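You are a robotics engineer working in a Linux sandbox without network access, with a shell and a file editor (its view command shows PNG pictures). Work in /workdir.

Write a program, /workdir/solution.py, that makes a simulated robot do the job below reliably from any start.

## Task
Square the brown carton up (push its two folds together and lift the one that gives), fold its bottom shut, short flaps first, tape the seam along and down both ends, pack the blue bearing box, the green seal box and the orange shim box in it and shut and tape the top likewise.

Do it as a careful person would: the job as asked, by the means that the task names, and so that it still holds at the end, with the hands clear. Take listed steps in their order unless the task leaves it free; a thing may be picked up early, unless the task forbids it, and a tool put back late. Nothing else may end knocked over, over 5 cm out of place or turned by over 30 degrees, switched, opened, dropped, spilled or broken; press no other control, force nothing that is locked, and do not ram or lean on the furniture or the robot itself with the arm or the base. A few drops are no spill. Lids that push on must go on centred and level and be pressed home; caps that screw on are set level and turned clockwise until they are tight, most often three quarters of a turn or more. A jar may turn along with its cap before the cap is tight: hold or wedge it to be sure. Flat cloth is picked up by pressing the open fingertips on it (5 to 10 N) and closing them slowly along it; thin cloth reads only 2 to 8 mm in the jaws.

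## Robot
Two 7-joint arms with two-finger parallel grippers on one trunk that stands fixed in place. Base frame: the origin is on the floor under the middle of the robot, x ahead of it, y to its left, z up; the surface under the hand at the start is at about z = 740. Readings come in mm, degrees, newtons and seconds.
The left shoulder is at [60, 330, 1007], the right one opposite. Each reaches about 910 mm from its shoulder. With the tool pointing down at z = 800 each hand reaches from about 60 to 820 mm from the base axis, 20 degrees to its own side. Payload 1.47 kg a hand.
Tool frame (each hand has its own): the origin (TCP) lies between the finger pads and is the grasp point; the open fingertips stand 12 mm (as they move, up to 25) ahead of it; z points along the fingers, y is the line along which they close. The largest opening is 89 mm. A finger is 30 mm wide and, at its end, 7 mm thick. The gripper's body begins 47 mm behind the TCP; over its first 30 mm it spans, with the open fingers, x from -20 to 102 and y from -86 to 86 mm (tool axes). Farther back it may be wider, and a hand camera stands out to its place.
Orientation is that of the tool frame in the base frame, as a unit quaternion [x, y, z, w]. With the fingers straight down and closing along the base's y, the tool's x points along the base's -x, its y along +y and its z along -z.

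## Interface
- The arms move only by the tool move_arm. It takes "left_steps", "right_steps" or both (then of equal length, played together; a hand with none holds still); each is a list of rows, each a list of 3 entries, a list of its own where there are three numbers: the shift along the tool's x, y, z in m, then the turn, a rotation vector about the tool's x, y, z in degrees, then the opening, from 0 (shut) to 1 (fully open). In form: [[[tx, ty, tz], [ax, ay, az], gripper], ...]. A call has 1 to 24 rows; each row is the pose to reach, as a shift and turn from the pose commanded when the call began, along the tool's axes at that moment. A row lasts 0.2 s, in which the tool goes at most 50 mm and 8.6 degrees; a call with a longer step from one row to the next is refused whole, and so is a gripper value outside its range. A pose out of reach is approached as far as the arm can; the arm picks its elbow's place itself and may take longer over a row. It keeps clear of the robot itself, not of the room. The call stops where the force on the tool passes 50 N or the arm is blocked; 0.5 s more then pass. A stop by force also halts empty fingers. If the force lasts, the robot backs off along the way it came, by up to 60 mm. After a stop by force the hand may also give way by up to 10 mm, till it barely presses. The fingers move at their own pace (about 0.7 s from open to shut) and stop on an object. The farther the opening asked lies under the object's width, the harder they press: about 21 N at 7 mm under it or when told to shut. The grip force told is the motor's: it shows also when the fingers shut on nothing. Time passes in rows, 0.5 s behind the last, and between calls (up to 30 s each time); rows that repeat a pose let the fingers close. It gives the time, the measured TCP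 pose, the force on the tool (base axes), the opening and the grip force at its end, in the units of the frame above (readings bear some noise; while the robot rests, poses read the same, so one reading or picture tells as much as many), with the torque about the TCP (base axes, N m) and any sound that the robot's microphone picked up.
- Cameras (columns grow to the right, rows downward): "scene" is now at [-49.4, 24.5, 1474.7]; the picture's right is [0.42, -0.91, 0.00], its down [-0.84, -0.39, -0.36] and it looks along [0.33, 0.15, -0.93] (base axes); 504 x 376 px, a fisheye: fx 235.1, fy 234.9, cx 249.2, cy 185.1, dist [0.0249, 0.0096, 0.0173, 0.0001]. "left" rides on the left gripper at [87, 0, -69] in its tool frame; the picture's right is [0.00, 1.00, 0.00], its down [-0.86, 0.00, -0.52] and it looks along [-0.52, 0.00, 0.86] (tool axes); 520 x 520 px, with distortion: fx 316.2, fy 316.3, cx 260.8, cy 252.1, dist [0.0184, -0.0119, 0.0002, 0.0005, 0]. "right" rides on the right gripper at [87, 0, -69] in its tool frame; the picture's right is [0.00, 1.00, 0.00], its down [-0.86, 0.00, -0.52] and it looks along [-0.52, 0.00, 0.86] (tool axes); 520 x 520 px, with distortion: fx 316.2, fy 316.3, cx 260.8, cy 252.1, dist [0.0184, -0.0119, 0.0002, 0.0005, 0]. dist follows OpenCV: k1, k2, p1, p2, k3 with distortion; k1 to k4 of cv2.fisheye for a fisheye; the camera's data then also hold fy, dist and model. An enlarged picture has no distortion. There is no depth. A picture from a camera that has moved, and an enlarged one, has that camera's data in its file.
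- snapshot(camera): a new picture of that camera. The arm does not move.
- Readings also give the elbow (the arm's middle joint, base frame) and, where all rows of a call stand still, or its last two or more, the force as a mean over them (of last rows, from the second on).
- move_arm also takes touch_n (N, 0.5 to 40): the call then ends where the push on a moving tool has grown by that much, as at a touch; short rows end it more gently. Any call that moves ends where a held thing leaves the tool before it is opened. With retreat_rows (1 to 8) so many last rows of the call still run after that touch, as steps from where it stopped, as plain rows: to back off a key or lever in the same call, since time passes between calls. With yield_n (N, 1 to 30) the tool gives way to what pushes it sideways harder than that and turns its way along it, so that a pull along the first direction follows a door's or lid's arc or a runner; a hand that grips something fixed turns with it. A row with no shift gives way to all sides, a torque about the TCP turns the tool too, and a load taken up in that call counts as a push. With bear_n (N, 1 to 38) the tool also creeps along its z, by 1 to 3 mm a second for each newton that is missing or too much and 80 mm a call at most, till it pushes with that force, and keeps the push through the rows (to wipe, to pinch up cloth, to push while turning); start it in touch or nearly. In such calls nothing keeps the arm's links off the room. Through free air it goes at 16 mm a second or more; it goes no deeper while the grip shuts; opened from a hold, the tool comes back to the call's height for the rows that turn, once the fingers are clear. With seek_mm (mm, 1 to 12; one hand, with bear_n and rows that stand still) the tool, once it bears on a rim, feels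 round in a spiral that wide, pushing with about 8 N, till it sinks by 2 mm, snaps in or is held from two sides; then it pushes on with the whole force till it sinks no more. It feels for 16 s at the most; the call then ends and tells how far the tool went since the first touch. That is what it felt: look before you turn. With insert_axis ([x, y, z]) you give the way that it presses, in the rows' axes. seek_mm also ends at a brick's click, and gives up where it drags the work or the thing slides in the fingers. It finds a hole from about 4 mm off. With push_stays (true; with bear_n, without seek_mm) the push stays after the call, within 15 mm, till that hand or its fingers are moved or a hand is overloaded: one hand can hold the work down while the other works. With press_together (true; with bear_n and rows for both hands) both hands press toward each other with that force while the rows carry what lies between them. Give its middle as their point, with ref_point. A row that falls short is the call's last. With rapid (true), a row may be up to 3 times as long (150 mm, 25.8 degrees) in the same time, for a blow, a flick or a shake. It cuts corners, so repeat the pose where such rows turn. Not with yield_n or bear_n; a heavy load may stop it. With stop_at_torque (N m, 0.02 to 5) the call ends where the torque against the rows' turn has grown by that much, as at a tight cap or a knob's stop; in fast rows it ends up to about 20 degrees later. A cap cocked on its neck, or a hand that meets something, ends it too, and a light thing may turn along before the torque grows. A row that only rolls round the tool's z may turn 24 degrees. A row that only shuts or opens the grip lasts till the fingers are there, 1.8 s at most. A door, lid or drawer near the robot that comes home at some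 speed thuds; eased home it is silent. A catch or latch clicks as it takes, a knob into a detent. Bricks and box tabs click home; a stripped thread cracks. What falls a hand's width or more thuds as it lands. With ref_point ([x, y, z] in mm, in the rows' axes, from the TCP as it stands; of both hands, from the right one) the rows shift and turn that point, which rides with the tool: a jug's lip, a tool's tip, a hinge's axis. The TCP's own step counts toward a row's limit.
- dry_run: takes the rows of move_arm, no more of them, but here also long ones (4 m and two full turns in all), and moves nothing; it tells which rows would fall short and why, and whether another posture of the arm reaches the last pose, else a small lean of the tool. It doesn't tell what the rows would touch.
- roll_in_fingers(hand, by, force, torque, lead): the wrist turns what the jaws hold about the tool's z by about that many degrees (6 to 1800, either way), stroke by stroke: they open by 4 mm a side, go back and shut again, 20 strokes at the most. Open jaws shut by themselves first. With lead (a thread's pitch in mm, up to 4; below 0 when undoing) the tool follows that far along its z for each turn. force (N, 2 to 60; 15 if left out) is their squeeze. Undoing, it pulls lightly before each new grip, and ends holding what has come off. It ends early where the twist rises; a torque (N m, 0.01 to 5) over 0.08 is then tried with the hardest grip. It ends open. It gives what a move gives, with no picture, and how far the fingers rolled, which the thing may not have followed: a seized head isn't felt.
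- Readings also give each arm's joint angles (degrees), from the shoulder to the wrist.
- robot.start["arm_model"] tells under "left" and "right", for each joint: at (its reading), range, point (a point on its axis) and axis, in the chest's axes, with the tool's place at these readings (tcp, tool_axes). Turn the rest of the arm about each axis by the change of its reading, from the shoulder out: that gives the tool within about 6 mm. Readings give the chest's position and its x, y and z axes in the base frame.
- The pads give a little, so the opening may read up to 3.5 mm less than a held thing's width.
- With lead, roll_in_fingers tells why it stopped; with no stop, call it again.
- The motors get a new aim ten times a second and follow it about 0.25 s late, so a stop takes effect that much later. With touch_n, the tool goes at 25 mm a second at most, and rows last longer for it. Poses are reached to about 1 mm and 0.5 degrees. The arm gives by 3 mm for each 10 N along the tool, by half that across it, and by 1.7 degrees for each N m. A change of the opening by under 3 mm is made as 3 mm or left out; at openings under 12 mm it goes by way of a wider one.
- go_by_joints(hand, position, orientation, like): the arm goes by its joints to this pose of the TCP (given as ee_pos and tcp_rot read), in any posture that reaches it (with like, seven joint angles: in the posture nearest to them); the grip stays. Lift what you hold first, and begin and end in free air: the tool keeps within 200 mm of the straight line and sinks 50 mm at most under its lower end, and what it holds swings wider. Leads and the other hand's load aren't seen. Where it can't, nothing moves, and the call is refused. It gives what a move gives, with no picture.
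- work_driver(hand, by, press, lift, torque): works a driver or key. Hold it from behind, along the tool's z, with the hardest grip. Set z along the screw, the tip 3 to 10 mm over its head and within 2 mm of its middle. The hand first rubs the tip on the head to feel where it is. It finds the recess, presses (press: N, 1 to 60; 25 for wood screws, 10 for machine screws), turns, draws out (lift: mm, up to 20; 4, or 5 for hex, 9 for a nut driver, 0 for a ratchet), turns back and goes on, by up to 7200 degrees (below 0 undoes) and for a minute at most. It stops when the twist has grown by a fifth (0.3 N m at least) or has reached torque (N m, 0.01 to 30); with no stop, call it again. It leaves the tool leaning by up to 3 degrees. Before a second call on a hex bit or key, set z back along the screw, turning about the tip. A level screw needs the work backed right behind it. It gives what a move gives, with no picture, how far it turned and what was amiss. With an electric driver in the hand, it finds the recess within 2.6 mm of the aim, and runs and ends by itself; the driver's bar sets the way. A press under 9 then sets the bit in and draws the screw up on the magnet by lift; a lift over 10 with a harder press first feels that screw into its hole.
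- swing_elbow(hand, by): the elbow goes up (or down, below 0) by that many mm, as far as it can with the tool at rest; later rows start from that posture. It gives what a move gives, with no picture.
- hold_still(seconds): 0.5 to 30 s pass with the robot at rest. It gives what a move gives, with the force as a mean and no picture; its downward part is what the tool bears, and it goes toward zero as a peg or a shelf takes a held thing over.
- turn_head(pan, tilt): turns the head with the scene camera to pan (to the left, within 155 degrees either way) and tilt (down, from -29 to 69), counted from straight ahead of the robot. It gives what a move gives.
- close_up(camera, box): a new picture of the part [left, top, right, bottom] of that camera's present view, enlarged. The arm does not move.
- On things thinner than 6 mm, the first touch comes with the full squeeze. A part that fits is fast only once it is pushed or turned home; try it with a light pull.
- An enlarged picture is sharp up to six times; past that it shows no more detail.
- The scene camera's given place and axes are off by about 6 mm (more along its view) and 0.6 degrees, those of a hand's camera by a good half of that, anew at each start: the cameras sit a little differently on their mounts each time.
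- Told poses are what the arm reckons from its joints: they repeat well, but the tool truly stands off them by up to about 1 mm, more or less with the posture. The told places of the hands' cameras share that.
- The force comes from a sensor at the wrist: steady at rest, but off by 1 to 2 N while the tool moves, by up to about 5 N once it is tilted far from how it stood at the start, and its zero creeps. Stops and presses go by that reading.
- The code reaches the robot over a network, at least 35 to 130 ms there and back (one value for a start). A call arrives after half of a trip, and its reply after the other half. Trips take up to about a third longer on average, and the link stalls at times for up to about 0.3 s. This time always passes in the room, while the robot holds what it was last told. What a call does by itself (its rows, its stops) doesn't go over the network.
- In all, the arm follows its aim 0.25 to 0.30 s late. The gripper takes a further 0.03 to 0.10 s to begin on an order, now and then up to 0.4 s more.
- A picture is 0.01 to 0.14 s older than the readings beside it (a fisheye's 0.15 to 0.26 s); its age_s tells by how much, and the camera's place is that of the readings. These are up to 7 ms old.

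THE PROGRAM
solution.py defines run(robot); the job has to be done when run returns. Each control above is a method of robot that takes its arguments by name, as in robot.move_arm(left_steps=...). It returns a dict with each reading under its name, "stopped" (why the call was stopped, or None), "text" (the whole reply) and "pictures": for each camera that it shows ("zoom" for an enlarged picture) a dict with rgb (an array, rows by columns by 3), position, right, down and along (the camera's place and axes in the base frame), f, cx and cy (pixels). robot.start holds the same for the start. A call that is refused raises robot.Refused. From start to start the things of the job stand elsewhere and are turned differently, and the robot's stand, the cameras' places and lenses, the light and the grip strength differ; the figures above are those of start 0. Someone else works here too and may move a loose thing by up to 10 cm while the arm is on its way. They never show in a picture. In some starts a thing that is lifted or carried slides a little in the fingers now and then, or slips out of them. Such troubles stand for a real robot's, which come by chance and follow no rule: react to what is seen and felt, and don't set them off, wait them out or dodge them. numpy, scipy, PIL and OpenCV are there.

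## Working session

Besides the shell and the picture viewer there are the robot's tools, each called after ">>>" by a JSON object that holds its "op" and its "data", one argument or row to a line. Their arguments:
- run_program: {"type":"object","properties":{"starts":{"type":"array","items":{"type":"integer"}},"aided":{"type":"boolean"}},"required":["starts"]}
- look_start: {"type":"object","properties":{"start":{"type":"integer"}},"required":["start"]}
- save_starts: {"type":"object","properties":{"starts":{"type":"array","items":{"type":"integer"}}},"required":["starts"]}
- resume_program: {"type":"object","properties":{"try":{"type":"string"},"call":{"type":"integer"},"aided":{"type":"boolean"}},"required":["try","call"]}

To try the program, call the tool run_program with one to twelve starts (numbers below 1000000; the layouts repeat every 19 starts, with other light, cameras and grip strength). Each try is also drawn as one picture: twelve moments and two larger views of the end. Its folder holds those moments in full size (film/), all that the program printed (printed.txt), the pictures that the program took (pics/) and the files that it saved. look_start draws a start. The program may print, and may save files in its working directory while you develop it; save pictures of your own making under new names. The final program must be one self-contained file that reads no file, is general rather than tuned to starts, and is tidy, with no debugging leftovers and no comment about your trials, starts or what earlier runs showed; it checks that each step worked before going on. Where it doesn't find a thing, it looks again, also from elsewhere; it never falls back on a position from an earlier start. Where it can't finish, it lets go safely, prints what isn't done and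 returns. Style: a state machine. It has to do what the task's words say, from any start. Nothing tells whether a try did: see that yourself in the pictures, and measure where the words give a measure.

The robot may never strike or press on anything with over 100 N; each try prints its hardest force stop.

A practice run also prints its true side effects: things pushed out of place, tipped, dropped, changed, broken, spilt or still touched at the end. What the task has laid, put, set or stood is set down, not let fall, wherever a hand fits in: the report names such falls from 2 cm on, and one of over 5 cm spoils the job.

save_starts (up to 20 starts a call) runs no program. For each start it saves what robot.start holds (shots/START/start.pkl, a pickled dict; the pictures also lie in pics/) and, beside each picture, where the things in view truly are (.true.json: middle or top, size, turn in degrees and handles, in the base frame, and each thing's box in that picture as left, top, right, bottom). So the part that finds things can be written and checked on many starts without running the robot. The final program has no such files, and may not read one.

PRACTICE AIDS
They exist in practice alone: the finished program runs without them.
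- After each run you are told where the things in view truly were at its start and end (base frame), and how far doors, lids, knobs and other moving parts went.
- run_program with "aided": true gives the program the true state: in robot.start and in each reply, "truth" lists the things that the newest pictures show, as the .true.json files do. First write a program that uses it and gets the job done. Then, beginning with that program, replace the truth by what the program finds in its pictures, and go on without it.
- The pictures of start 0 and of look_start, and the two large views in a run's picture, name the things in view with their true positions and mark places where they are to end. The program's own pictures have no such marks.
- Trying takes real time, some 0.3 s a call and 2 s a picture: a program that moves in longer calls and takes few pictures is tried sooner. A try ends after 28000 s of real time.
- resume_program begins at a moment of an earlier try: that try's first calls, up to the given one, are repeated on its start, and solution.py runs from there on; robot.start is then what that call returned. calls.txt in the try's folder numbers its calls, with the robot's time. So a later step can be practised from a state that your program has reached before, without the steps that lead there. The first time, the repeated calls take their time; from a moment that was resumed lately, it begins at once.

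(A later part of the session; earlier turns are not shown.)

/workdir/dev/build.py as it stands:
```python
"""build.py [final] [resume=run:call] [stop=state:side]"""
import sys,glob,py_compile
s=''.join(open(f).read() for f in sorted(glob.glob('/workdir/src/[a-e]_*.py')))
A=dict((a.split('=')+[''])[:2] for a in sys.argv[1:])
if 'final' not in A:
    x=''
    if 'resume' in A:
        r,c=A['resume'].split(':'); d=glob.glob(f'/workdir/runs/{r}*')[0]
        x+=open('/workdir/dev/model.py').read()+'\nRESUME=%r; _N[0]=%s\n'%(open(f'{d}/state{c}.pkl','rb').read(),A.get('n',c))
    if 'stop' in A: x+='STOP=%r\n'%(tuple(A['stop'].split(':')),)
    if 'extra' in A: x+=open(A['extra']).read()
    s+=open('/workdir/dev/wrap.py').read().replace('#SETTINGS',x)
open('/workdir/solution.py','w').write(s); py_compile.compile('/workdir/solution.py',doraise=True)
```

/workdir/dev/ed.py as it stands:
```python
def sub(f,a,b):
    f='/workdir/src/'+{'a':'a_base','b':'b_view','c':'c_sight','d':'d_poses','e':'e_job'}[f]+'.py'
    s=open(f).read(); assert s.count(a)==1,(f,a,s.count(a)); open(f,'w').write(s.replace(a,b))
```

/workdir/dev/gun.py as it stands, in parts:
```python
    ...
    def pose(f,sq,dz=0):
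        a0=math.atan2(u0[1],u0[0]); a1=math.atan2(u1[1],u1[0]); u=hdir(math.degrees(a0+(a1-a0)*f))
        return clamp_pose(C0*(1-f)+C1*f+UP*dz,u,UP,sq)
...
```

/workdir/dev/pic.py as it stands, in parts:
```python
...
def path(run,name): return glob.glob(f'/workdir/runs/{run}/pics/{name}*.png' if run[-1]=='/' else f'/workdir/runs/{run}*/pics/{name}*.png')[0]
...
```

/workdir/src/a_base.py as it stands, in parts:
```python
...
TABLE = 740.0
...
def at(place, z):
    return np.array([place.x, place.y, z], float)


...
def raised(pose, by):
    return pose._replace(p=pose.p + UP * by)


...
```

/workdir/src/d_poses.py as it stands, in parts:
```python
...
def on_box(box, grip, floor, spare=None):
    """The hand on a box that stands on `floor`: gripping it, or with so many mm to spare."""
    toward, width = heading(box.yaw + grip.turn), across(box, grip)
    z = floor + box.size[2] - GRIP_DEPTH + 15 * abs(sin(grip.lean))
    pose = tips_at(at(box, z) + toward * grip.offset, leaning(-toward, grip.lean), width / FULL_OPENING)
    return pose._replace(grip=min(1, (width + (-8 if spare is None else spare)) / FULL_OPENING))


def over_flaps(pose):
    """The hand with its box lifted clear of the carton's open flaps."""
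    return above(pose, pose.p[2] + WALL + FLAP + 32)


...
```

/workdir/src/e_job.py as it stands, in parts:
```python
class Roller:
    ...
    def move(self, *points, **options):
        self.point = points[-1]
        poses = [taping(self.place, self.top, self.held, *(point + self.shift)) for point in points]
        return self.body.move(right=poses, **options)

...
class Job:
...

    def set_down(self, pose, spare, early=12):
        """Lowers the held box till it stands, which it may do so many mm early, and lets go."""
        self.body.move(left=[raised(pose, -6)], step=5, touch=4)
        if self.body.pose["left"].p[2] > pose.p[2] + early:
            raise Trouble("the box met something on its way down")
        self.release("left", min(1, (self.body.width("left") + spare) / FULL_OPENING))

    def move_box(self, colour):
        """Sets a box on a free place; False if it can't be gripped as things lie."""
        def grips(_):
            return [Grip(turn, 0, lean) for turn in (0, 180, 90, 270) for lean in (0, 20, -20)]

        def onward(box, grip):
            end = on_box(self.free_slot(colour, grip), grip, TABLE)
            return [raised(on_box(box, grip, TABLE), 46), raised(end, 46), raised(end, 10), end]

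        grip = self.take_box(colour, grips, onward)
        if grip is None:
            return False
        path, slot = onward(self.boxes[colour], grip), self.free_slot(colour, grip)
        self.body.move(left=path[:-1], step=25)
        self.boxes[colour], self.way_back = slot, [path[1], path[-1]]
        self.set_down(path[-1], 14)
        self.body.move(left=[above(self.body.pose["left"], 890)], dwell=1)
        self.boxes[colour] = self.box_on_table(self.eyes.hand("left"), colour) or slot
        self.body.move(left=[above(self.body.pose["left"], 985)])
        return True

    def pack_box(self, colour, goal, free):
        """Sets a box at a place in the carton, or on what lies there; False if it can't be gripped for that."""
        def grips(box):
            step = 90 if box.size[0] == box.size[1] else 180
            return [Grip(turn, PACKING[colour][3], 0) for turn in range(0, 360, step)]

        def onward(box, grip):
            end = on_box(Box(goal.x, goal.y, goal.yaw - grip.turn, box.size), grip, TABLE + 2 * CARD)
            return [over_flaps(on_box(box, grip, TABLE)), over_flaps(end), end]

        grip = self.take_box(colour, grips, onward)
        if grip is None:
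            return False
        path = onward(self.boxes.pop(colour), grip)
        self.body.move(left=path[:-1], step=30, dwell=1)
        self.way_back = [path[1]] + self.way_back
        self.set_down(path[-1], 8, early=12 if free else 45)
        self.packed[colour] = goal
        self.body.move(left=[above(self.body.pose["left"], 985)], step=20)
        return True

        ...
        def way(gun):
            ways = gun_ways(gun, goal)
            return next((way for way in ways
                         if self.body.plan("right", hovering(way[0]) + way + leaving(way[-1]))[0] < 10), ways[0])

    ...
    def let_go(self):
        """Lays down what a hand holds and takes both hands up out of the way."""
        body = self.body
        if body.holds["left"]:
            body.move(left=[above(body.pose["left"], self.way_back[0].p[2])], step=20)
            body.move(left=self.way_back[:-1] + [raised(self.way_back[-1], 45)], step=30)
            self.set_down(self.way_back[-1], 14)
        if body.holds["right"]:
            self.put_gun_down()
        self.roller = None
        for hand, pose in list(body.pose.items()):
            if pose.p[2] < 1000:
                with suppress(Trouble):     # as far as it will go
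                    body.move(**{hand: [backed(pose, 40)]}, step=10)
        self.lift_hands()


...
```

```bash
cd /workdir && cut -c1-170 runs/061_start61/log.txt | grep -B7 -A3 "TROUBLE" | grep -v "r(4[0-9][0-9],-[24]"
```

```text
218     mo l(480,107,984) F(1,1,0) w89 q(11,-6,10,124,23,55,104)   
219     mo l(481,107,889) F(1,1,0) w89 q(12,2,10,132,27,40,98)   
220   find blue (479,94,-1) (56, 56, 36) (478,94,758,-91,0)
221     mo l(481,101,832) F(1,1,0) w67 q(12,10,11,132,30,34,88)   
222     mo l(480,101,787) F(1,0,0) w67 q(12,17,12,132,33,28,84)   
223     mo l(480,101,787) F(0,1,0) w56 q(12,17,12,132,33,27,83)   
224     mo l(484,127,833) F(1,0,0) w48 q(8,12,10,127,26,44,69)  stopped in row 5 (left hand): the held thing left the tool; the comman 
224 TROUBLE what the left hand held has slipped out
225     mo l(489,139,871) F(1,0,0) w48 q(7,8,9,125,25,50,70)   
226     mo l(489,140,1000) F(1,0,0) w48 q(6,-1,8,114,21,70,77)   
226 STATE pack top 452.5
--
234     mo l(480,101,889) F(1,1,0) w89 q(9,3,14,130,27,43,92)   
235   find blue (486,98,-4) (56, 56, 36) (484,98,758,-94,0)
236     mo l(486,105,832) F(1,1,0) w67 q(8,12,14,130,29,36,84)   
237   moved blue bearing box (484,98,758) (417,142,758) -93.0 0
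237     mo l(486,105,786) F(1,0,1) w67 q(8,18,15,130,31,30,81)   
238     mo l(486,105,786) F(1,1,0) w48 q(8,18,15,130,31,30,81)   
239     mo l(486,105,786) F(1,0,0) w68 q(8,18,15,130,31,30,81)   
239 TROUBLE the fingers did not close on the blue box
240     mo l(487,119,824) F(1,1,0) w68 q(7,12,13,131,29,36,82)   
241     mo l(487,119,999) F(1,1,0) w68 q(6,-4,11,118,23,62,93)   
241 STATE pack top 475.0
--
313   find green (576,295,98) (75, 58, 20) (575,293,750,99,0)
314     mo l(573,315,812) F(0,0,0) w69 q(2,21,0,118,0,42,100)   
315     mo l(572,315,767) F(0,0,0) w69 q(2,26,0,118,0,36,100)   
316     mo l(572,315,767) F(0,0,0) w57 q(2,26,0,118,0,36,100)   
317     mo l(539,204,973) F(0,0,0) w57 q(8,5,7,110,-1,65,58)   
318     mo l(481,15,977) F(0,0,0) w57 q(17,11,22,102,-4,68,-11)   
319     mo l(482,15,937) F(0,0,0) w57 q(17,13,21,106,-5,61,-10)  stopped in row 10 (left hand): the force on the tool changed by as muc 
319 TROUBLE the box met something on its way down
320     mo l(481,16,977) F(0,0,-1) w57 q(17,11,22,102,-4,67,-11)   
321     mo l(540,203,972) F(0,0,0) w57 q(8,5,7,110,0,65,58)   
322     mo l(574,313,811) F(0,0,0) w57 q(3,21,-2,118,1,41,99)   
--
354     go l(691,227,985) F(0,0,0) w89 q(9,35,0,65,0,80,9)   
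355     mo l(692,226,891) F(0,0,0) w89 q(9,38,0,77,0,66,10)   
356   find orange (680,224,1) (70, 48, 24) (679,225,752,-179,0)
357     mo l(699,224,818) F(0,0,0) w59 q(9,44,0,78,0,58,10)   
358     mo l(699,224,773) F(0,0,0) w59 q(9,48,0,79,0,53,10)   
359     mo l(699,224,774) F(0,0,0) w48 q(9,48,0,79,0,53,10)   
360     mo l(694,225,898) F(0,0,0) w40 q(9,38,0,74,0,68,10)  stopped in row 5 (left hand): the held thing left the tool; the comman 
360 TROUBLE what the left hand held has slipped out
361     mo l(694,225,939) F(0,0,0) w40 q(9,37,0,70,0,74,10)   
362     mo l(690,226,1000) F(0,0,0) w40 q(9,36,0,61,0,83,10)   
362 STATE pack top 709.6
```

```bash
cd /workdir && cut -c1-170 runs/061_start61/log.txt | awk '$1>=296 && $1<=353' | grep -v "r(4[0-9][0-9],-[24]"
```

```text
296     mo l(503,219,784) F(0,0,0) w66 q(6,16,8,132,-4,33,17)   
297     mo l(503,219,784) F(0,1,0) w56 q(6,16,8,132,-4,33,17)   
298     mo l(504,132,990) F(0,0,-3) w56 q(10,2,14,111,0,67,-23)   
299     mo l(507,-40,994) F(0,0,-3) w56 q(18,23,27,86,-10,74,-95)   
300     mo l(506,-40,888) F(0,0,-3) w56 q(18,28,26,96,-14,60,-93)   
301     mo l(506,-40,791) F(0,0,-2) w56 q(20,36,23,100,-18,47,-90)  stopped in row 21 (left hand): the force on the tool changed by as muc 
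302     mo l(506,-40,791) F(0,0,0) w65 q(20,36,23,100,-18,48,-90)   
303     mo l(507,-39,986) F(0,0,0) w65 q(17,23,28,87,-11,73,-95)   
303 STATE pack top 594.0
304     go l(487,187,938) F(0,0,0) w65 q(7,-4,4,129,24,54,86)   
307   see (488,-26,-90) -> pack (488,-26,-90) 0.66 0.52 0.28 C(489,-30,790) -91/90 bB90 fB90 lB89 lW89 rB89
309     mo l(448,-26,1000) F(0,1,-1) w89 q(22,-4,28,123,-32,43,70) r(430,-399,1150) F(0,0,0) w89 q(34,-22,-34,104,-12,94,2)   
310   find blue (517,-35,38) (56, 56, 36) (516,-33,765,128,0)
311     go l(572,312,985) F(0,0,0) w89 q(-2,8,4,105,0,67,100)   
312     mo l(572,315,890) F(0,0,0) w89 q(-2,13,3,114,-1,53,100)   
313   find green (576,295,98) (75, 58, 20) (575,293,750,99,0)
314     mo l(573,315,812) F(0,0,0) w69 q(2,21,0,118,0,42,100)   
315     mo l(572,315,767) F(0,0,0) w69 q(2,26,0,118,0,36,100)   
316     mo l(572,315,767) F(0,0,0) w57 q(2,26,0,118,0,36,100)   
317     mo l(539,204,973) F(0,0,0) w57 q(8,5,7,110,-1,65,58)   
318     mo l(481,15,977) F(0,0,0) w57 q(17,11,22,102,-4,68,-11)   
319     mo l(482,15,937) F(0,0,0) w57 q(17,13,21,106,-5,61,-10)  stopped in row 10 (left hand): the force on the tool changed by as muc 
319 TROUBLE the box met something on its way down
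320     mo l(481,16,977) F(0,0,-1) w57 q(17,11,22,102,-4,67,-11)   
321     mo l(540,203,972) F(0,0,0) w57 q(8,5,7,110,0,65,58)   
322     mo l(574,313,811) F(0,0,0) w57 q(3,21,-2,118,1,41,99)   
323     mo l(574,313,768) F(0,0,0) w57 q(3,26,-2,118,2,36,99)  stopped in row 11 (left hand): the force on the tool changed by as muc 
324     mo l(574,313,768) F(0,0,0) w71 q(4,26,-2,118,2,36,99)   
325     mo l(574,312,808) F(0,0,0) w71 q(4,21,-2,118,1,41,99)   
326     mo l(573,314,999) F(0,0,0) w71 q(4,7,-3,103,1,70,99)   
326 STATE pack top 642.3
329   see (488,-26,-90) -> pack (488,-26,-90) 0.66 0.52 0.27 C(489,-30,790) -91/90 bB90 fB90 lB89 lW89 rB89
332   find blue (517,-34,38) (56, 56, 36) (516,-33,765,128,0)
332   find green None  (576,291,750,98,0)
333     go l(440,250,1120) F(0,0,0) w89 q(12,-16,0,109,0,88,12)   
334   find green (577,292,97) (75, 58, 20) (576,291,750,98,0)
335     mo l(574,310,984) F(0,0,0) w89 q(3,8,-1,104,0,68,99)   
336     mo l(574,310,890) F(0,0,0) w89 q(3,13,-1,113,1,53,99)   
337   find green (577,292,97) (75, 58, 20) (576,291,750,98,0)
338     mo l(575,310,812) F(0,0,0) w69 q(3,21,-1,117,1,42,98)   
339     mo l(575,310,767) F(0,0,0) w69 q(4,26,-1,118,1,36,98)   
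340     mo l(575,310,767) F(0,0,0) w57 q(4,26,-2,118,1,36,99)   
341     mo l(540,201,973) F(0,0,0) w57 q(10,5,6,110,-1,65,58)   
342     mo l(481,14,977) F(0,0,0) w57 q(19,11,20,102,-4,67,-11)   
343     mo l(481,14,871) F(0,0,0) w57 q(19,18,19,112,-8,51,-8)   
344     mo l(482,14,774) F(0,0,1) w57 q(21,28,16,115,-13,39,-5)  stopped in row 21 (left hand): the force on the tool changed by as muc 
345     mo l(482,14,774) F(0,0,0) w65 q(21,28,16,115,-13,39,-5)   
346     mo l(482,15,985) F(0,0,0) w65 q(18,11,20,101,-4,69,-11)   
346 STATE pack top 684.6
347     go l(487,187,938) F(0,0,0) w65 q(6,-4,5,129,25,54,86)   
350   see (488,-26,-90) -> pack (488,-26,-90) 0.65 0.52 0.28 C(489,-30,790) -91/90 bB90 fB90 lB89 lW89 rB89
353   find blue (517,-34,38) (56, 56, 36) (516,-33,765,128,0)
353   find green (470,29,129) (75, 58, 20) (469,29,757,-51,0)
```

```bash
cd /workdir && grep -B1 "TROUBLE the box met" runs/05*/log.txt | grep " mo " | cut -c1-100; echo; cat runs/05[0-9]*/log.txt | grep TROUBLE | cut -d' ' -f3- | cut -c1-70 | sort | uniq -c | sort -rn | head -30
```

```text
     56 what the right hand held has slipped out
     37 a pose was out of reach
     36 the tape gun does not stay where it is seen
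     31 the fingers did not close on the tape gun
     30 what the left hand held has slipped out
     16 go_by_joints was refused: it found no way there; nothing moved
     12 the right arm has no posture for the way
     11 the roller does not reach the carton
     10 the tape gun is nowhere to be seen
      7 the left arm has no posture for the way
      7 a hand met something on its way
      7 a finger touched down beside the blue box
      5 the fingers did not close on the orange box
      3 the fingers did not close on the green box
      3 a short flap met something
      2 stopped (right hand): the held thing left the tool; the commanded pose
      1 the tape does not take hold
      1 the fingers did not close on the blue box
      1 stopped in row 20 (right hand): the force on the tool passed its limit
      1 stopped in row 14 (left hand): the arm was blocked (hand on something 
      1 move_arm was refused: row 1 steps farther than a row can; nothing move
```

```bash
cd /workdir && cat > /tmp/e63.py <<'E'
exec(open('dev/ed.py').read())
sub('e','''    def set_down(self, pose, spare, early=12):
        """Lowers the held box till it stands, which it may do so many mm early, and lets go."""
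        self.body.move(left=[raised(pose, -6)], step=5, touch=4)
        if self.body.pose["left"].p[2] > pose.p[2] + early:''','''    def set_down(self, way, spare, early=12):
        """Lowers the held box along a way till it stands, which it may do so many mm early, and lets go."""
        self.body.move(left=way[:-1] + [raised(way[-1], -6)], step=5, touch=4)
        if self.body.pose["left"].p[2] > way[-1].p[2] + early:''')
sub('e','''        self.set_down(path[-1], 14)''','''        self.set_down(path[-1:], 14)''')
sub('e','''            self.set_down(self.way_back[-1], 14)''','''            self.set_down(self.way_back[-1:], 14)''')
sub('e','''            return [over_flaps(on_box(box, grip, TABLE)), over_flaps(end), end]''',
'''            entry = end._replace(p=end.p + (at(self.carton, 0) - at(goal, 0)) / 4)     # well clear of the flaps
            return [over_flaps(on_box(box, grip, TABLE)), over_flaps(entry), raised(entry, 145), raised(end, 115), end]''')
sub('e','''        self.body.move(left=path[:-1], step=30, dwell=1)
        self.way_back = [path[1]] + self.way_back
        self.set_down(path[-1], 8, early=12 if free else 45)''','''        self.body.move(left=path[:2], step=30, dwell=1)
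        self.way_back = [path[1]] + self.way_back
        self.set_down(path[2:], 8, early=12 if free else 45)''')
E
python3 /tmp/e63.py && cat dev/x_drops.py && awk 'length>120' src/*.py
```

```text
import random as _random
_RNG=[]; _ARM=[None]; DROPS=6
_c3=Body.call
def _c4(s,name,**k):
    rows=k.get('right_steps')
    if name=='move_arm' and rows and s.holds['right'] and _ARM[0] is not None:
        for i,row in enumerate(rows):
            z=(s.pose['right'].p+s.pose['right'].R@row[0]*1000)[2]
            if z>850:
                _ARM[0]-=1
                if _ARM[0]<=0:
                    _ARM[0]=None; log('INJECT',_NOW[0],_r(s.pose['right'].p+s.pose['right'].R@row[0]*1000))
                    _c3(s,name,right_steps=[r if j<i-2 else [r[0],r[1],1] for j,r in enumerate(rows[:i+1])]+[[row[0],row[1],1]]*4)
                    s.settle('right'); P=s.pose['right']
                    o=[[0,0,-0.04],[0,0,0],1]
                    _c3(s,name,right_steps=[[[0,0,-0.02],[0,0,0],1],o,o,o,o])
                    r=dict(_c3(s,name,right_steps=[[[0,0,0],[0,0,0],0]]*6))
                    r['stopped']='the held thing left the tool'; return r
    return _c3(s,name,**k)
Body.call=_c4
def finish(spy,state):
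    global STOP
    job=spy.job; st=job.body.robot.start; rng=_random.Random(int(st['right_ee_pos'][0]*71+st['left_ee_pos'][1]*13))
    STOP=('hold_flaps','bottom')
    if work(spy,state): print('stuck early'); return
    for k in range(DROPS):
        STOP=(None,None); t=job.body.reply['clock']
        try:
            spy.hold_flaps(); _ARM[0]=rng.randint(1,20); spy.lift_gun(); job.roller.move((-150,40,-30),(-150,-LEG,-40)); job.roller.move((-150,40,-30),GUN_READY); job.roller=None; spy.lay_gun_down()
        except Trouble as e:
            _ARM[0]=None; let_go(spy)
        _ARM[0]=None; STOP=('hold_flaps','bottom')
        stuck=work(spy,'park_gun'); log('RESULT',k,stuck,round(job.body.reply['clock']-t))
        if stuck: print('stuck',stuck); return
```

```bash
cd /workdir && ls runs | grep ^055 | tr '\n' ' '; python3 dev/build.py extra=dev/x_drops.py; cp -r src /tmp/src_062
```

```text
055_start0 055_start1 055_start10 055_start12 055_start15 055_start17 055_start3 055_start4 055_start6 055_start9 
```

>>> {"op": "run_program", "data": {
  "starts": [0,1,2,3,4,5,6,8,10,12],
  "aided": true
}}

```text
start 0: the program ran to its end; ended at 1071 s after 517 calls; force stops 0; side effects: none; picture: runs/062_start0/film.png
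truly, at the start (base frame, mm): brown carton middle [600.0, -51.0, 742.0], turned -120.0 degrees; blue bearing box middle [419.0, 307.0, 758.0], turned -114.0 degrees; brown carton inside top [564.0, -30.0, 818.0], turned -120.0 degrees; green seal box middle [444.0, 88.0, 750.0], turned 119.0 degrees; orange shim box middle [585.0, 159.0, 752.0], turned -59.0 degrees; brown carton back top flap middle [600.0, -224.0, 751.0], turned to 0.0 degrees (shut 90.0, open 0.0); brown carton back wall middle [526.0, -181.0, 751.0], turned to 178.0 degrees (shut 90.0, open 0.0); brown carton front top flap middle [675.0, -94.0, 742.0], turned to 0.0 degrees (shut 90.0, open 0.0); brown carton back bottom flap middle [451.0, -137.0, 751.0], turned to 0.0 degrees (shut 90.0, open 0.0); brown carton left top flap middle [689.0, -61.0, 748.0], turned to 0.0 degrees (shut 90.0, open 0.0); red tape gun middle [505.0, -498.0, 769.0], turned 15.0 degrees; brown carton left wall middle [618.0, -20.0, 748.0], turned to 2.0 degrees (shut 90.0, open 0.0); brown carton front bottom flap middle [526.0, -8.0, 742.0], turned to 0.0 degrees (shut 90.0, open 0.0); brown carton left bottom flap middle [546.0, 21.0, 748.0], turned to 0.0 degrees (shut 90.0, open 0.0); carton leaflet middle [903.0, -39.0, 873.0], turned -87.0 degrees
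truly, at the end (base frame, mm): brown carton middle [422.0, -66.0, 864.0], turned -60.0 degrees; blue bearing box middle [419.0, 307.0, 758.0], turned -114.0 degrees; brown carton inside top [488.0, -27.0, 906.0], turned -60.0 degrees; green seal box middle [540.0, 320.0, 750.0], turned 0.0 degrees; orange shim box middle [562.0, 239.0, 752.0], turned -180.0 degrees; brown carton left bottom flap middle [451.0, 36.0, 907.0], turned to 91.1 degrees (shut 90.0, open 0.0); brown carton right bottom flap middle [526.0, -91.0, 908.0], turned to 90.9 degrees (shut 90.0, open 0.0); brown carton left wall middle [432.0, 69.0, 864.0], turned to 89.5 degrees (shut 90.0, open 0.0); brown carton right wall middle [545.0, -124.0, 864.0], turned to 89.5 degrees (shut 90.0, open 0.0); brown carton front bottom flap middle [448.0, -51.0, 935.0], turned to 53.3 degrees (shut 90.0, open 0.0); brown carton back bottom flap middle [529.0, -5.0, 935.0], turned to 53.3 degrees (shut 90.0, open 0.0); brown carton left top flap middle [432.0, 69.0, 782.0], turned to -0.0 degrees (shut 90.0, open 0.0); brown carton right top flap middle [545.0, -124.0, 782.0], turned to 0.0 degrees (shut 90.0, open 0.0); brown carton back wall middle [555.0, 11.0, 864.0], turned to 90.5 degrees (shut 90.0, open 0.0); brown carton back top flap middle [554.0, 11.0, 778.0], turned to 0.9 degrees (shut 90.0, open 0.0); brown carton front top flap middle [422.0, -66.0, 778.0], turned to 1.0 degrees (shut 90.0, open 0.0)
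truly, parts that move: brown carton back top flap turns from 90 (shut) to 0 (open) degrees: 0 at the start, 0 to 1.3 on the way, 0.9 at the end; brown carton back wall turns from 90 (shut) to 0 (open) degrees: 178 at the start, 45.5 to 178 on the way, 90.5 at the end; brown carton front top flap turns from 90 (shut) to 0 (open) degrees: 0 at the start, 0 to 1.4 on the way, 1 at the end; brown carton back bottom flap turns from 90 (shut) to 0 (open) degrees: 0 at the start, 0 to 90.4 on the way, 53.3 at the end; brown carton left top flap turns from 90 (shut) to 0 (open) degrees: 0 at the start, 0 to 0 on the way, -0 at the end; brown carton left wall turns from 90 (shut) to 0 (open) degrees: 2 at the start, 2 to 134.5 on the way, 89.5 at the end; brown carton front bottom flap turns from 90 (shut) to 0 (open) degrees: 0 at the start, 0 to 90.4 on the way, 53.3 at the end; brown carton left bottom flap turns from 90 (shut) to 0 (open) degrees: 0 at the start, 0 to 150.8 on the way, 91.1 at the end

start 1: the program ran to its end; ended at 1000 s after 484 calls; force stops 0; side effects: none; picture: runs/062_start1/film.png
truly, at the start (base frame, mm): brown carton middle [505.0, 18.0, 742.0], turned -107.0 degrees; blue bearing box middle [410.0, 292.0, 758.0], turned 84.0 degrees; brown carton inside top [465.0, 31.0, 818.0], turned -107.0 degrees; green seal box middle [500.0, 332.0, 750.0], turned -115.0 degrees; orange shim box middle [577.0, 206.0, 752.0], turned 119.0 degrees; brown carton back bottom flap middle [379.0, -100.0, 751.0], turned to 0.0 degrees (shut 90.0, open 0.0); brown carton back wall middle [462.0, -125.0, 751.0], turned to 178.0 degrees (shut 90.0, open 0.0); brown carton front bottom flap middle [423.0, 43.0, 742.0], turned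 to 0.0 degrees (shut 90.0, open 0.0); brown carton back top flap middle [544.0, -150.0, 751.0], turned to 0.0 degrees (shut 90.0, open 0.0); brown carton left bottom flap middle [436.0, 76.0, 748.0], turned to 0.0 degrees (shut 90.0, open 0.0); brown carton left wall middle [515.0, 52.0, 748.0], turned to 2.0 degrees (shut 90.0, open 0.0); brown carton front top flap middle [588.0, -7.0, 742.0], turned to 0.0 degrees (shut 90.0, open 0.0); brown carton left top flap middle [594.0, 28.0, 748.0], turned to 0.0 degrees (shut 90.0, open 0.0); red tape gun middle [583.0, -304.0, 769.0], turned 20.0 degrees
truly, at the end (base frame, mm): brown carton middle [422.0, -67.0, 864.0], turned -59.0 degrees; blue bearing box middle [410.0, 292.0, 758.0], turned 84.0 degrees; brown carton inside top [488.0, -28.0, 906.0], turned -59.0 degrees; green seal box middle [500.0, 332.0, 750.0], turned -115.0 degrees; orange shim box middle [577.0, 206.0, 752.0], turned 119.0 degrees; brown carton left bottom flap middle [450.0, 35.0, 908.0], turned to 90.1 degrees (shut 90.0, open 0.0); brown carton right bottom flap middle [526.0, -92.0, 908.0], turned to 90.2 degrees (shut 90.0, open 0.0); brown carton left wall middle [431.0, 68.0, 864.0], turned to 89.3 degrees (shut 90.0, open 0.0); brown carton right wall middle [545.0, -125.0, 864.0], turned to 89.3 degrees (shut 90.0, open 0.0); brown carton back bottom flap middle [528.0, -6.0, 935.0], turned to 53.0 degrees (shut 90.0, open 0.0); brown carton front bottom flap middle [448.0, -52.0, 935.0], turned to 53.2 degrees (shut 90.0, open 0.0); brown carton left top flap middle [431.0, 68.0, 782.0], turned to -0.0 degrees (shut 90.0, open 0.0); brown carton right top flap middle [545.0, -125.0, 782.0], turned to 0.0 degrees (shut 90.0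, open 0.0); brown carton back wall middle [554.0, 10.0, 864.0], turned to 90.7 degrees (shut 90.0, open 0.0); brown carton back top flap middle [554.0, 10.0, 778.0], turned to 0.7 degrees (shut 90.0, open 0.0); brown carton front top flap middle [422.0, -67.0, 778.0], turned to 0.8 degrees (shut 90.0, open 0.0)
truly, parts that move: brown carton back bottom flap turns from 90 (shut) to 0 (open) degrees: 0 at the start, 0 to 90.3 on the way, 53 at the end; brown carton back wall turns from 90 (shut) to 0 (open) degrees: 178 at the start, 45.3 to 178 on the way, 90.7 at the end; brown carton front bottom flap turns from 90 (shut) to 0 (open) degrees: 0 at the start, 0 to 90.3 on the way, 53.2 at the end; brown carton back top flap turns from 90 (shut) to 0 (open) degrees: 0 at the start, 0 to 1.6 on the way, 0.7 at the end; brown carton left bottom flap turns from 90 (shut) to 0 (open) degrees: 0 at the start, 0 to 149.3 on the way, 90.1 at the end; brown carton left wall turns from 90 (shut) to 0 (open) degrees: 2 at the start, 2 to 134.7 on the way, 89.3 at the end; brown carton front top flap turns from 90 (shut) to 0 (open) degrees: 0 at the start, 0 to 1.1 on the way, 0.8 at the end; brown carton left top flap turns from 90 (shut) to 0 (open) degrees: 0 at the start, 0 to 0 on the way, -0 at the end

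start 2: the program ran to its end; ended at 1244 s after 578 calls; force stops 0; side effects: none; picture: runs/062_start2/film.png
truly, at the start (base frame, mm): brown carton middle [496.0, -37.0, 742.0], turned -109.0 degrees; blue bearing box middle [374.0, 179.0, 758.0], turned 140.0 degrees; brown carton inside top [456.0, -24.0, 818.0], turned -109.0 degrees; green seal box middle [487.0, 236.0, 750.0], turned -167.0 degrees; orange shim box middle [544.0, 140.0, 752.0], turned 170.0 degrees; brown carton back top flap middle [528.0, -207.0, 751.0], turned to 0.0 degrees (shut 90.0, open 0.0); carton leaflet middle [767.0, -61.0, 873.0], turned -93.0 degrees; red tape gun middle [597.0, -416.0, 769.0], turned -2.0 degrees; brown carton back wall middle [446.0, -179.0, 751.0], turned to 178.0 degrees (shut 90.0, open 0.0); brown carton front top flap middle [577.0, -66.0, 742.0], turned to 0.0 degrees (shut 90.0, open 0.0); brown carton left top flap middle [585.0, -31.0, 748.0], turned to 0.0 degrees (shut 90.0, open 0.0); brown carton left wall middle [507.0, -4.0, 748.0], turned to 2.0 degrees (shut 90.0, open 0.0); brown carton left bottom flap middle [429.0, 23.0, 748.0], turned to 0.0 degrees (shut 90.0, open 0.0); brown carton back bottom flap middle [365.0, -151.0, 751.0], turned to 0.0 degrees (shut 90.0, open 0.0); brown carton front bottom flap middle [414.0, -9.0, 742.0], turned to 0.0 degrees (shut 90.0, open 0.0)
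truly, at the end (base frame, mm): brown carton middle [422.0, -66.0, 864.0], turned -59.0 degrees; blue bearing box middle [583.0, 261.0, 758.0], turned 90.0 degrees; brown carton inside top [488.0, -26.0, 906.0], turned -59.0 degrees; green seal box middle [487.0, 236.0, 750.0], turned -167.0 degrees; orange shim box middle [569.0, 351.0, 752.0], turned 180.0 degrees; brown carton left bottom flap middle [451.0, 36.0, 908.0], turned to 91.1 degrees (shut 90.0, open 0.0); brown carton right bottom flap middle [527.0, -90.0, 908.0], turned to 90.4 degrees (shut 90.0, open 0.0); brown carton left wall middle [432.0, 69.0, 864.0], turned to 89.2 degrees (shut 90.0, open 0.0); brown carton right wall middle [546.0, -123.0, 864.0], turned to 89.2 degrees (shut 90.0, open 0.0); brown carton front bottom flap middle [448.0, -50.0, 935.0], turned to 53.3 degrees (shut 90.0, open 0.0); brown carton back bottom flap middle [529.0, -4.0, 935.0], turned to 53.3 degrees (shut 90.0, open 0.0); brown carton left top flap middle [432.0, 69.0, 782.0], turned to -0.0 degrees (shut 90.0, open 0.0); brown carton right top flap middle [545.0, -123.0, 782.0], turned to 0.3 degrees (shut 90.0, open 0.0); brown carton back wall middle [555.0, 11.0, 864.0], turned to 90.8 degrees (shut 90.0, open 0.0); brown carton front top flap middle [423.0, -65.0, 778.0], turned to 0.8 degrees (shut 90.0, open 0.0); brown carton back top flap middle [555.0, 11.0, 778.0], turned to 0.8 degrees (shut 90.0, open 0.0)
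truly, parts that move: brown carton back top flap turns from 90 (shut) to 0 (open) degrees: 0 at the start, 0 to 1.5 on the way, 0.8 at the end; brown carton back wall turns from 90 (shut) to 0 (open) degrees: 178 at the start, 45.2 to 178 on the way, 90.8 at the end; brown carton front top flap turns from 90 (shut) to 0 (open) degrees: 0 at the start, 0 to 1.5 on the way, 0.8 at the end; brown carton left top flap turns from 90 (shut) to 0 (open) degrees: 0 at the start, 0 to 0 on the way, -0 at the end; brown carton left wall turns from 90 (shut) to 0 (open) degrees: 2 at the start, 2 to 134.8 on the way, 89.2 at the end; brown carton left bottom flap turns from 90 (shut) to 0 (open) degrees: 0 at the start, 0 to 150.9 on the way, 91.1 at the end; brown carton back bottom flap turns from 90 (shut) to 0 (open) degrees: 0 at the start, 0 to 90.4 on the way, 53.3 at the end; brown carton front bottom flap turns from 90 (shut) to 0 (open) degrees: 0 at the start, 0 to 90.4 on the way, 53.3 at the end
clear: the fingers did not close on the orange box

start 3: the program ran to its end; ended at 1112 s after 520 calls; force stops 0; side effects: none; picture: runs/062_start3/film.png
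truly, at the start (base frame, mm): brown carton middle [564.0, 4.0, 742.0], turned -98.0 degrees; blue bearing box middle [443.0, 229.0, 758.0], turned -41.0 degrees; brown carton inside top [523.0, 10.0, 818.0], turned -98.0 degrees; green seal box middle [569.0, 328.0, 750.0], turned -156.0 degrees; orange shim box middle [713.0, 203.0, 752.0], turned -141.0 degrees; brown carton back bottom flap middle [459.0, -133.0, 751.0], turned to 0.0 degrees (shut 90.0, open 0.0); brown carton back wall middle [545.0, -144.0, 751.0], turned to 178.0 degrees (shut 90.0, open 0.0); brown carton front bottom flap middle [479.0, 16.0, 742.0], turned to 0.0 degrees (shut 90.0, open 0.0); brown carton left bottom flap middle [487.0, 50.0, 748.0], turned to 0.0 degrees (shut 90.0, open 0.0); brown carton left wall middle [569.0, 39.0, 748.0], turned to 2.0 degrees (shut 90.0, open 0.0); brown carton back top flap middle [630.0, -156.0, 751.0], turned to 0.0 degrees (shut 90.0, open 0.0); brown carton front top flap middle [650.0, -7.0, 742.0], turned to 0.0 degrees (shut 90.0, open 0.0); brown carton left top flap middle [651.0, 28.0, 748.0], turned to 0.0 degrees (shut 90.0, open 0.0); red tape gun middle [512.0, -388.0, 769.0], turned 34.0 degrees
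truly, at the end (base frame, mm): brown carton middle [421.0, -67.0, 864.0], turned -59.0 degrees; blue bearing box middle [443.0, 229.0, 758.0], turned -41.0 degrees; brown carton inside top [487.0, -27.0, 906.0], turned -59.0 degrees; green seal box middle [569.0, 328.0, 750.0], turned -156.0 degrees; orange shim box middle [713.0, 203.0, 752.0], turned -141.0 degrees; brown carton right bottom flap middle [526.0, -91.0, 908.0], turned to 90.0 degrees (shut 90.0, open 0.0); brown carton left bottom flap middle [449.0, 34.0, 908.0], turned to 90.6 degrees (shut 90.0, open 0.0); brown carton right wall middle [546.0, -124.0, 864.0], turned to 88.9 degrees (shut 90.0, open 0.0); brown carton left wall middle [430.0, 67.0, 864.0], turned to 88.9 degrees (shut 90.0, open 0.0); brown carton front bottom flap middle [447.0, -51.0, 935.0], turned to 53.2 degrees (shut 90.0, open 0.0); brown carton back bottom flap middle [528.0, -6.0, 935.0], turned to 53.2 degrees (shut 90.0, open 0.0); brown carton right top flap middle [545.0, -124.0, 782.0], turned to 0.5 degrees (shut 90.0, open 0.0); brown carton left top flap middle [430.0, 67.0, 782.0], turned to -0.0 degrees (shut 90.0, open 0.0); brown carton back wall middle [554.0, 10.0, 864.0], turned to 91.1 degrees (shut 90.0, open 0.0); brown carton back top flap middle [554.0, 10.0, 778.0], turned to 1.0 degrees (shut 90.0, open 0.0); brown carton front top flap middle [422.0, -67.0, 778.0], turned to 0.8 degrees (shut 90.0, open 0.0)
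truly, parts that move: brown carton back bottom flap turns from 90 (shut) to 0 (open) degrees: 0 at the start, 0 to 90.3 on the way, 53.2 at the end; brown carton back wall turns from 90 (shut) to 0 (open) degrees: 178 at the start, 45.6 to 178 on the way, 91.1 at the end; brown carton front bottom flap turns from 90 (shut) to 0 (open) degrees: 0 at the start, 0 to 90.3 on the way, 53.2 at the end; brown carton left bottom flap turns from 90 (shut) to 0 (open) degrees: 0 at the start, 0 to 149.9 on the way, 90.6 at the end; brown carton left wall turns from 90 (shut) to 0 (open) degrees: 2 at the start, 2 to 134.4 on the way, 88.9 at the end; brown carton back top flap turns from 90 (shut) to 0 (open) degrees: 0 at the start, 0 to 1.1 on the way, 1 at the end; brown carton front top flap turns from 90 (shut) to 0 (open) degrees: 0 at the start, 0 to 1.1 on the way, 0.8 at the end; brown carton left top flap turns from 90 (shut) to 0 (open) degrees: 0 at the start, 0 to 0 on the way, -0 at the end

start 4: the program ran to its end; ended at 1106 s after 515 calls; force stops 0; side effects: none; picture: runs/062_start4/film.png
truly, at the start (base frame, mm): brown carton middle [544.0, 38.0, 742.0], turned -91.0 degrees; blue bearing box middle [386.0, 246.0, 758.0], turned -25.0 degrees; brown carton inside top [502.0, 39.0, 818.0], turned -91.0 degrees; green seal box middle [575.0, 293.0, 750.0], turned 99.0 degrees; orange shim box middle [679.0, 225.0, 752.0], turned -179.0 degrees; brown carton back bottom flap middle [454.0, -110.0, 751.0], turned to 0.0 degrees (shut 90.0, open 0.0); brown carton back wall middle [541.0, -112.0, 751.0], turned to 178.0 degrees (shut 90.0, open 0.0); brown carton front bottom flap middle [458.0, 40.0, 742.0], turned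 to 0.0 degrees (shut 90.0, open 0.0); brown carton left bottom flap middle [462.0, 75.0, 748.0], turned to 0.0 degrees (shut 90.0, open 0.0); brown carton left wall middle [545.0, 73.0, 748.0], turned to 2.0 degrees (shut 90.0, open 0.0); brown carton back top flap middle [627.0, -114.0, 751.0], turned to 0.0 degrees (shut 90.0, open 0.0); brown carton front top flap middle [630.0, 36.0, 742.0], turned to 0.0 degrees (shut 90.0, open 0.0); brown carton left top flap middle [627.0, 71.0, 748.0], turned to 0.0 degrees (shut 90.0, open 0.0); red tape gun middle [542.0, -341.0, 769.0], turned 6.0 degrees
truly, at the end (base frame, mm): brown carton middle [421.0, -66.0, 864.0], turned -59.0 degrees; blue bearing box middle [386.0, 246.0, 758.0], turned -25.0 degrees; brown carton inside top [487.0, -27.0, 906.0], turned -59.0 degrees; green seal box middle [575.0, 293.0, 750.0], turned 99.0 degrees; orange shim box middle [679.0, 225.0, 752.0], turned -179.0 degrees; brown carton left bottom flap middle [450.0, 35.0, 908.0], turned to 89.8 degrees (shut 90.0, open 0.0); brown carton right bottom flap middle [525.0, -91.0, 908.0], turned to 90.4 degrees (shut 90.0, open 0.0); brown carton left wall middle [431.0, 68.0, 864.0], turned to 89.4 degrees (shut 90.0, open 0.0); brown carton right wall middle [545.0, -124.0, 864.0], turned to 89.4 degrees (shut 90.0, open 0.0); brown carton back bottom flap middle [528.0, -5.0, 935.0], turned to 53.0 degrees (shut 90.0, open 0.0); brown carton front bottom flap middle [447.0, -51.0, 935.0], turned to 53.2 degrees (shut 90.0, open 0.0); brown carton left top flap middle [431.0, 69.0, 782.0], turned to -0.0 degrees (shut 90.0, open 0.0); brown carton right top flap middle [544.0, -123.0, 782.0], turned to 1.2 degrees (shut 90.0,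 open 0.0); brown carton back wall middle [554.0, 11.0, 864.0], turned to 90.6 degrees (shut 90.0, open 0.0); brown carton back top flap middle [553.0, 10.0, 778.0], turned to 0.8 degrees (shut 90.0, open 0.0); brown carton front top flap middle [421.0, -66.0, 778.0], turned to 0.8 degrees (shut 90.0, open 0.0)
truly, parts that move: brown carton back bottom flap turns from 90 (shut) to 0 (open) degrees: 0 at the start, 0 to 90.1 on the way, 53 at the end; brown carton back wall turns from 90 (shut) to 0 (open) degrees: 178 at the start, 45.1 to 178 on the way, 90.6 at the end; brown carton front bottom flap turns from 90 (shut) to 0 (open) degrees: 0 at the start, 0 to 90.3 on the way, 53.2 at the end; brown carton left bottom flap turns from 90 (shut) to 0 (open) degrees: 0 at the start, 0 to 148.3 on the way, 89.8 at the end; brown carton left wall turns from 90 (shut) to 0 (open) degrees: 2 at the start, 2 to 134.9 on the way, 89.4 at the end; brown carton back top flap turns from 90 (shut) to 0 (open) degrees: 0 at the start, 0 to 1.1 on the way, 0.8 at the end; brown carton front top flap turns from 90 (shut) to 0 (open) degrees: 0 at the start, 0 to 1.1 on the way, 0.8 at the end; brown carton left top flap turns from 90 (shut) to 0 (open) degrees: 0 at the start, 0 to 0 on the way, -0 at the end

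start 5: the program ran to its end; ended at 986 s after 494 calls; force stops 0; side effects: none; picture: runs/062_start5/film.png
truly, at the start (base frame, mm): brown carton middle [556.0, -81.0, 742.0], turned -66.0 degrees; blue bearing box middle [531.0, 98.0, 758.0], turned 171.0 degrees; brown carton inside top [517.0, -98.0, 818.0], turned -66.0 degrees; green seal box middle [635.0, 176.0, 750.0], turned 133.0 degrees; orange shim box middle [438.0, 214.0, 752.0], turned 21.0 degrees; brown carton back bottom flap middle [538.0, -253.0, 751.0], turned to 0.0 degrees (shut 90.0, open 0.0); brown carton front bottom flap middle [477.0, -116.0, 742.0], turned to 0.0 degrees (shut 90.0, open 0.0); brown carton left bottom flap middle [466.0, -83.0, 748.0], turned to 0.0 degrees (shut 90.0, open 0.0); brown carton back wall middle [617.0, -218.0, 751.0], turned to 178.0 degrees (shut 90.0, open 0.0); brown carton left wall middle [541.0, -49.0, 748.0], turned to 2.0 degrees (shut 90.0, open 0.0); brown carton back top flap middle [696.0, -182.0, 751.0], turned to 0.0 degrees (shut 90.0, open 0.0); brown carton left top flap middle [617.0, -15.0, 748.0], turned to 0.0 degrees (shut 90.0, open 0.0); brown carton front top flap middle [635.0, -46.0, 742.0], turned to 0.0 degrees (shut 90.0, open 0.0); red tape gun middle [620.0, -419.0, 769.0], turned -11.0 degrees
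truly, at the end (base frame, mm): brown carton middle [421.0, -67.0, 864.0], turned -59.0 degrees; blue bearing box middle [562.0, 330.0, 758.0], turned 180.0 degrees; brown carton inside top [487.0, -28.0, 906.0], turned -59.0 degrees; green seal box middle [562.0, 240.0, 750.0], turned 0.0 degrees; orange shim box middle [438.0, 214.0, 752.0], turned 21.0 degrees; brown carton left bottom flap middle [449.0, 35.0, 907.0], turned to 91.5 degrees (shut 90.0, open 0.0); brown carton right bottom flap middle [525.0, -91.0, 908.0], turned to 90.3 degrees (shut 90.0, open 0.0); brown carton left wall middle [430.0, 68.0, 864.0], turned to 89.2 degrees (shut 90.0, open 0.0); brown carton right wall middle [545.0, -124.0, 864.0], turned to 89.2 degrees (shut 90.0, open 0.0); brown carton front bottom flap middle [447.0, -51.0, 935.0], turned to 53.2 degrees (shut 90.0, open 0.0); brown carton back bottom flap middle [528.0, -5.0, 935.0], turned to 53.2 degrees (shut 90.0, open 0.0); brown carton left top flap middle [430.0, 68.0, 782.0], turned to -0.0 degrees (shut 90.0, open 0.0); brown carton right top flap middle [544.0, -125.0, 782.0], turned to -0.3 degrees (shut 90.0, open 0.0); brown carton back wall middle [554.0, 10.0, 864.0], turned to 90.7 degrees (shut 90.0, open 0.0); brown carton back top flap middle [553.0, 10.0, 778.0], turned to 1.0 degrees (shut 90.0, open 0.0); brown carton front top flap middle [421.0, -67.0, 778.0], turned to 0.3 degrees (shut 90.0, open 0.0)
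truly, parts that move: brown carton back bottom flap turns from 90 (shut) to 0 (open) degrees: 0 at the start, 0 to 90.4 on the way, 53.2 at the end; brown carton front bottom flap turns from 90 (shut) to 0 (open) degrees: 0 at the start, 0 to 90.4 on the way, 53.2 at the end; brown carton left bottom flap turns from 90 (shut) to 0 (open) degrees: 0 at the start, 0 to 151.6 on the way, 91.5 at the end; brown carton back wall turns from 90 (shut) to 0 (open) degrees: 178 at the start, 45.3 to 178 on the way, 90.7 at the end; brown carton left wall turns from 90 (shut) to 0 (open) degrees: 2 at the start, 2 to 134.7 on the way, 89.2 at the end; brown carton back top flap turns from 90 (shut) to 0 (open) degrees: 0 at the start, 0 to 1.7 on the way, 1 at the end; brown carton left top flap turns from 90 (shut) to 0 (open) degrees: 0 at the start, 0 to 0 on the way, -0 at the end; brown carton front top flap turns from 90 (shut) to 0 (open) degrees: 0 at the start, 0 to 1.2 on the way, 0.3 at the end

start 6: the program ran to its end; ended at 1013 s after 492 calls; force stops 0; side effects: none; picture: runs/062_start6/film.png
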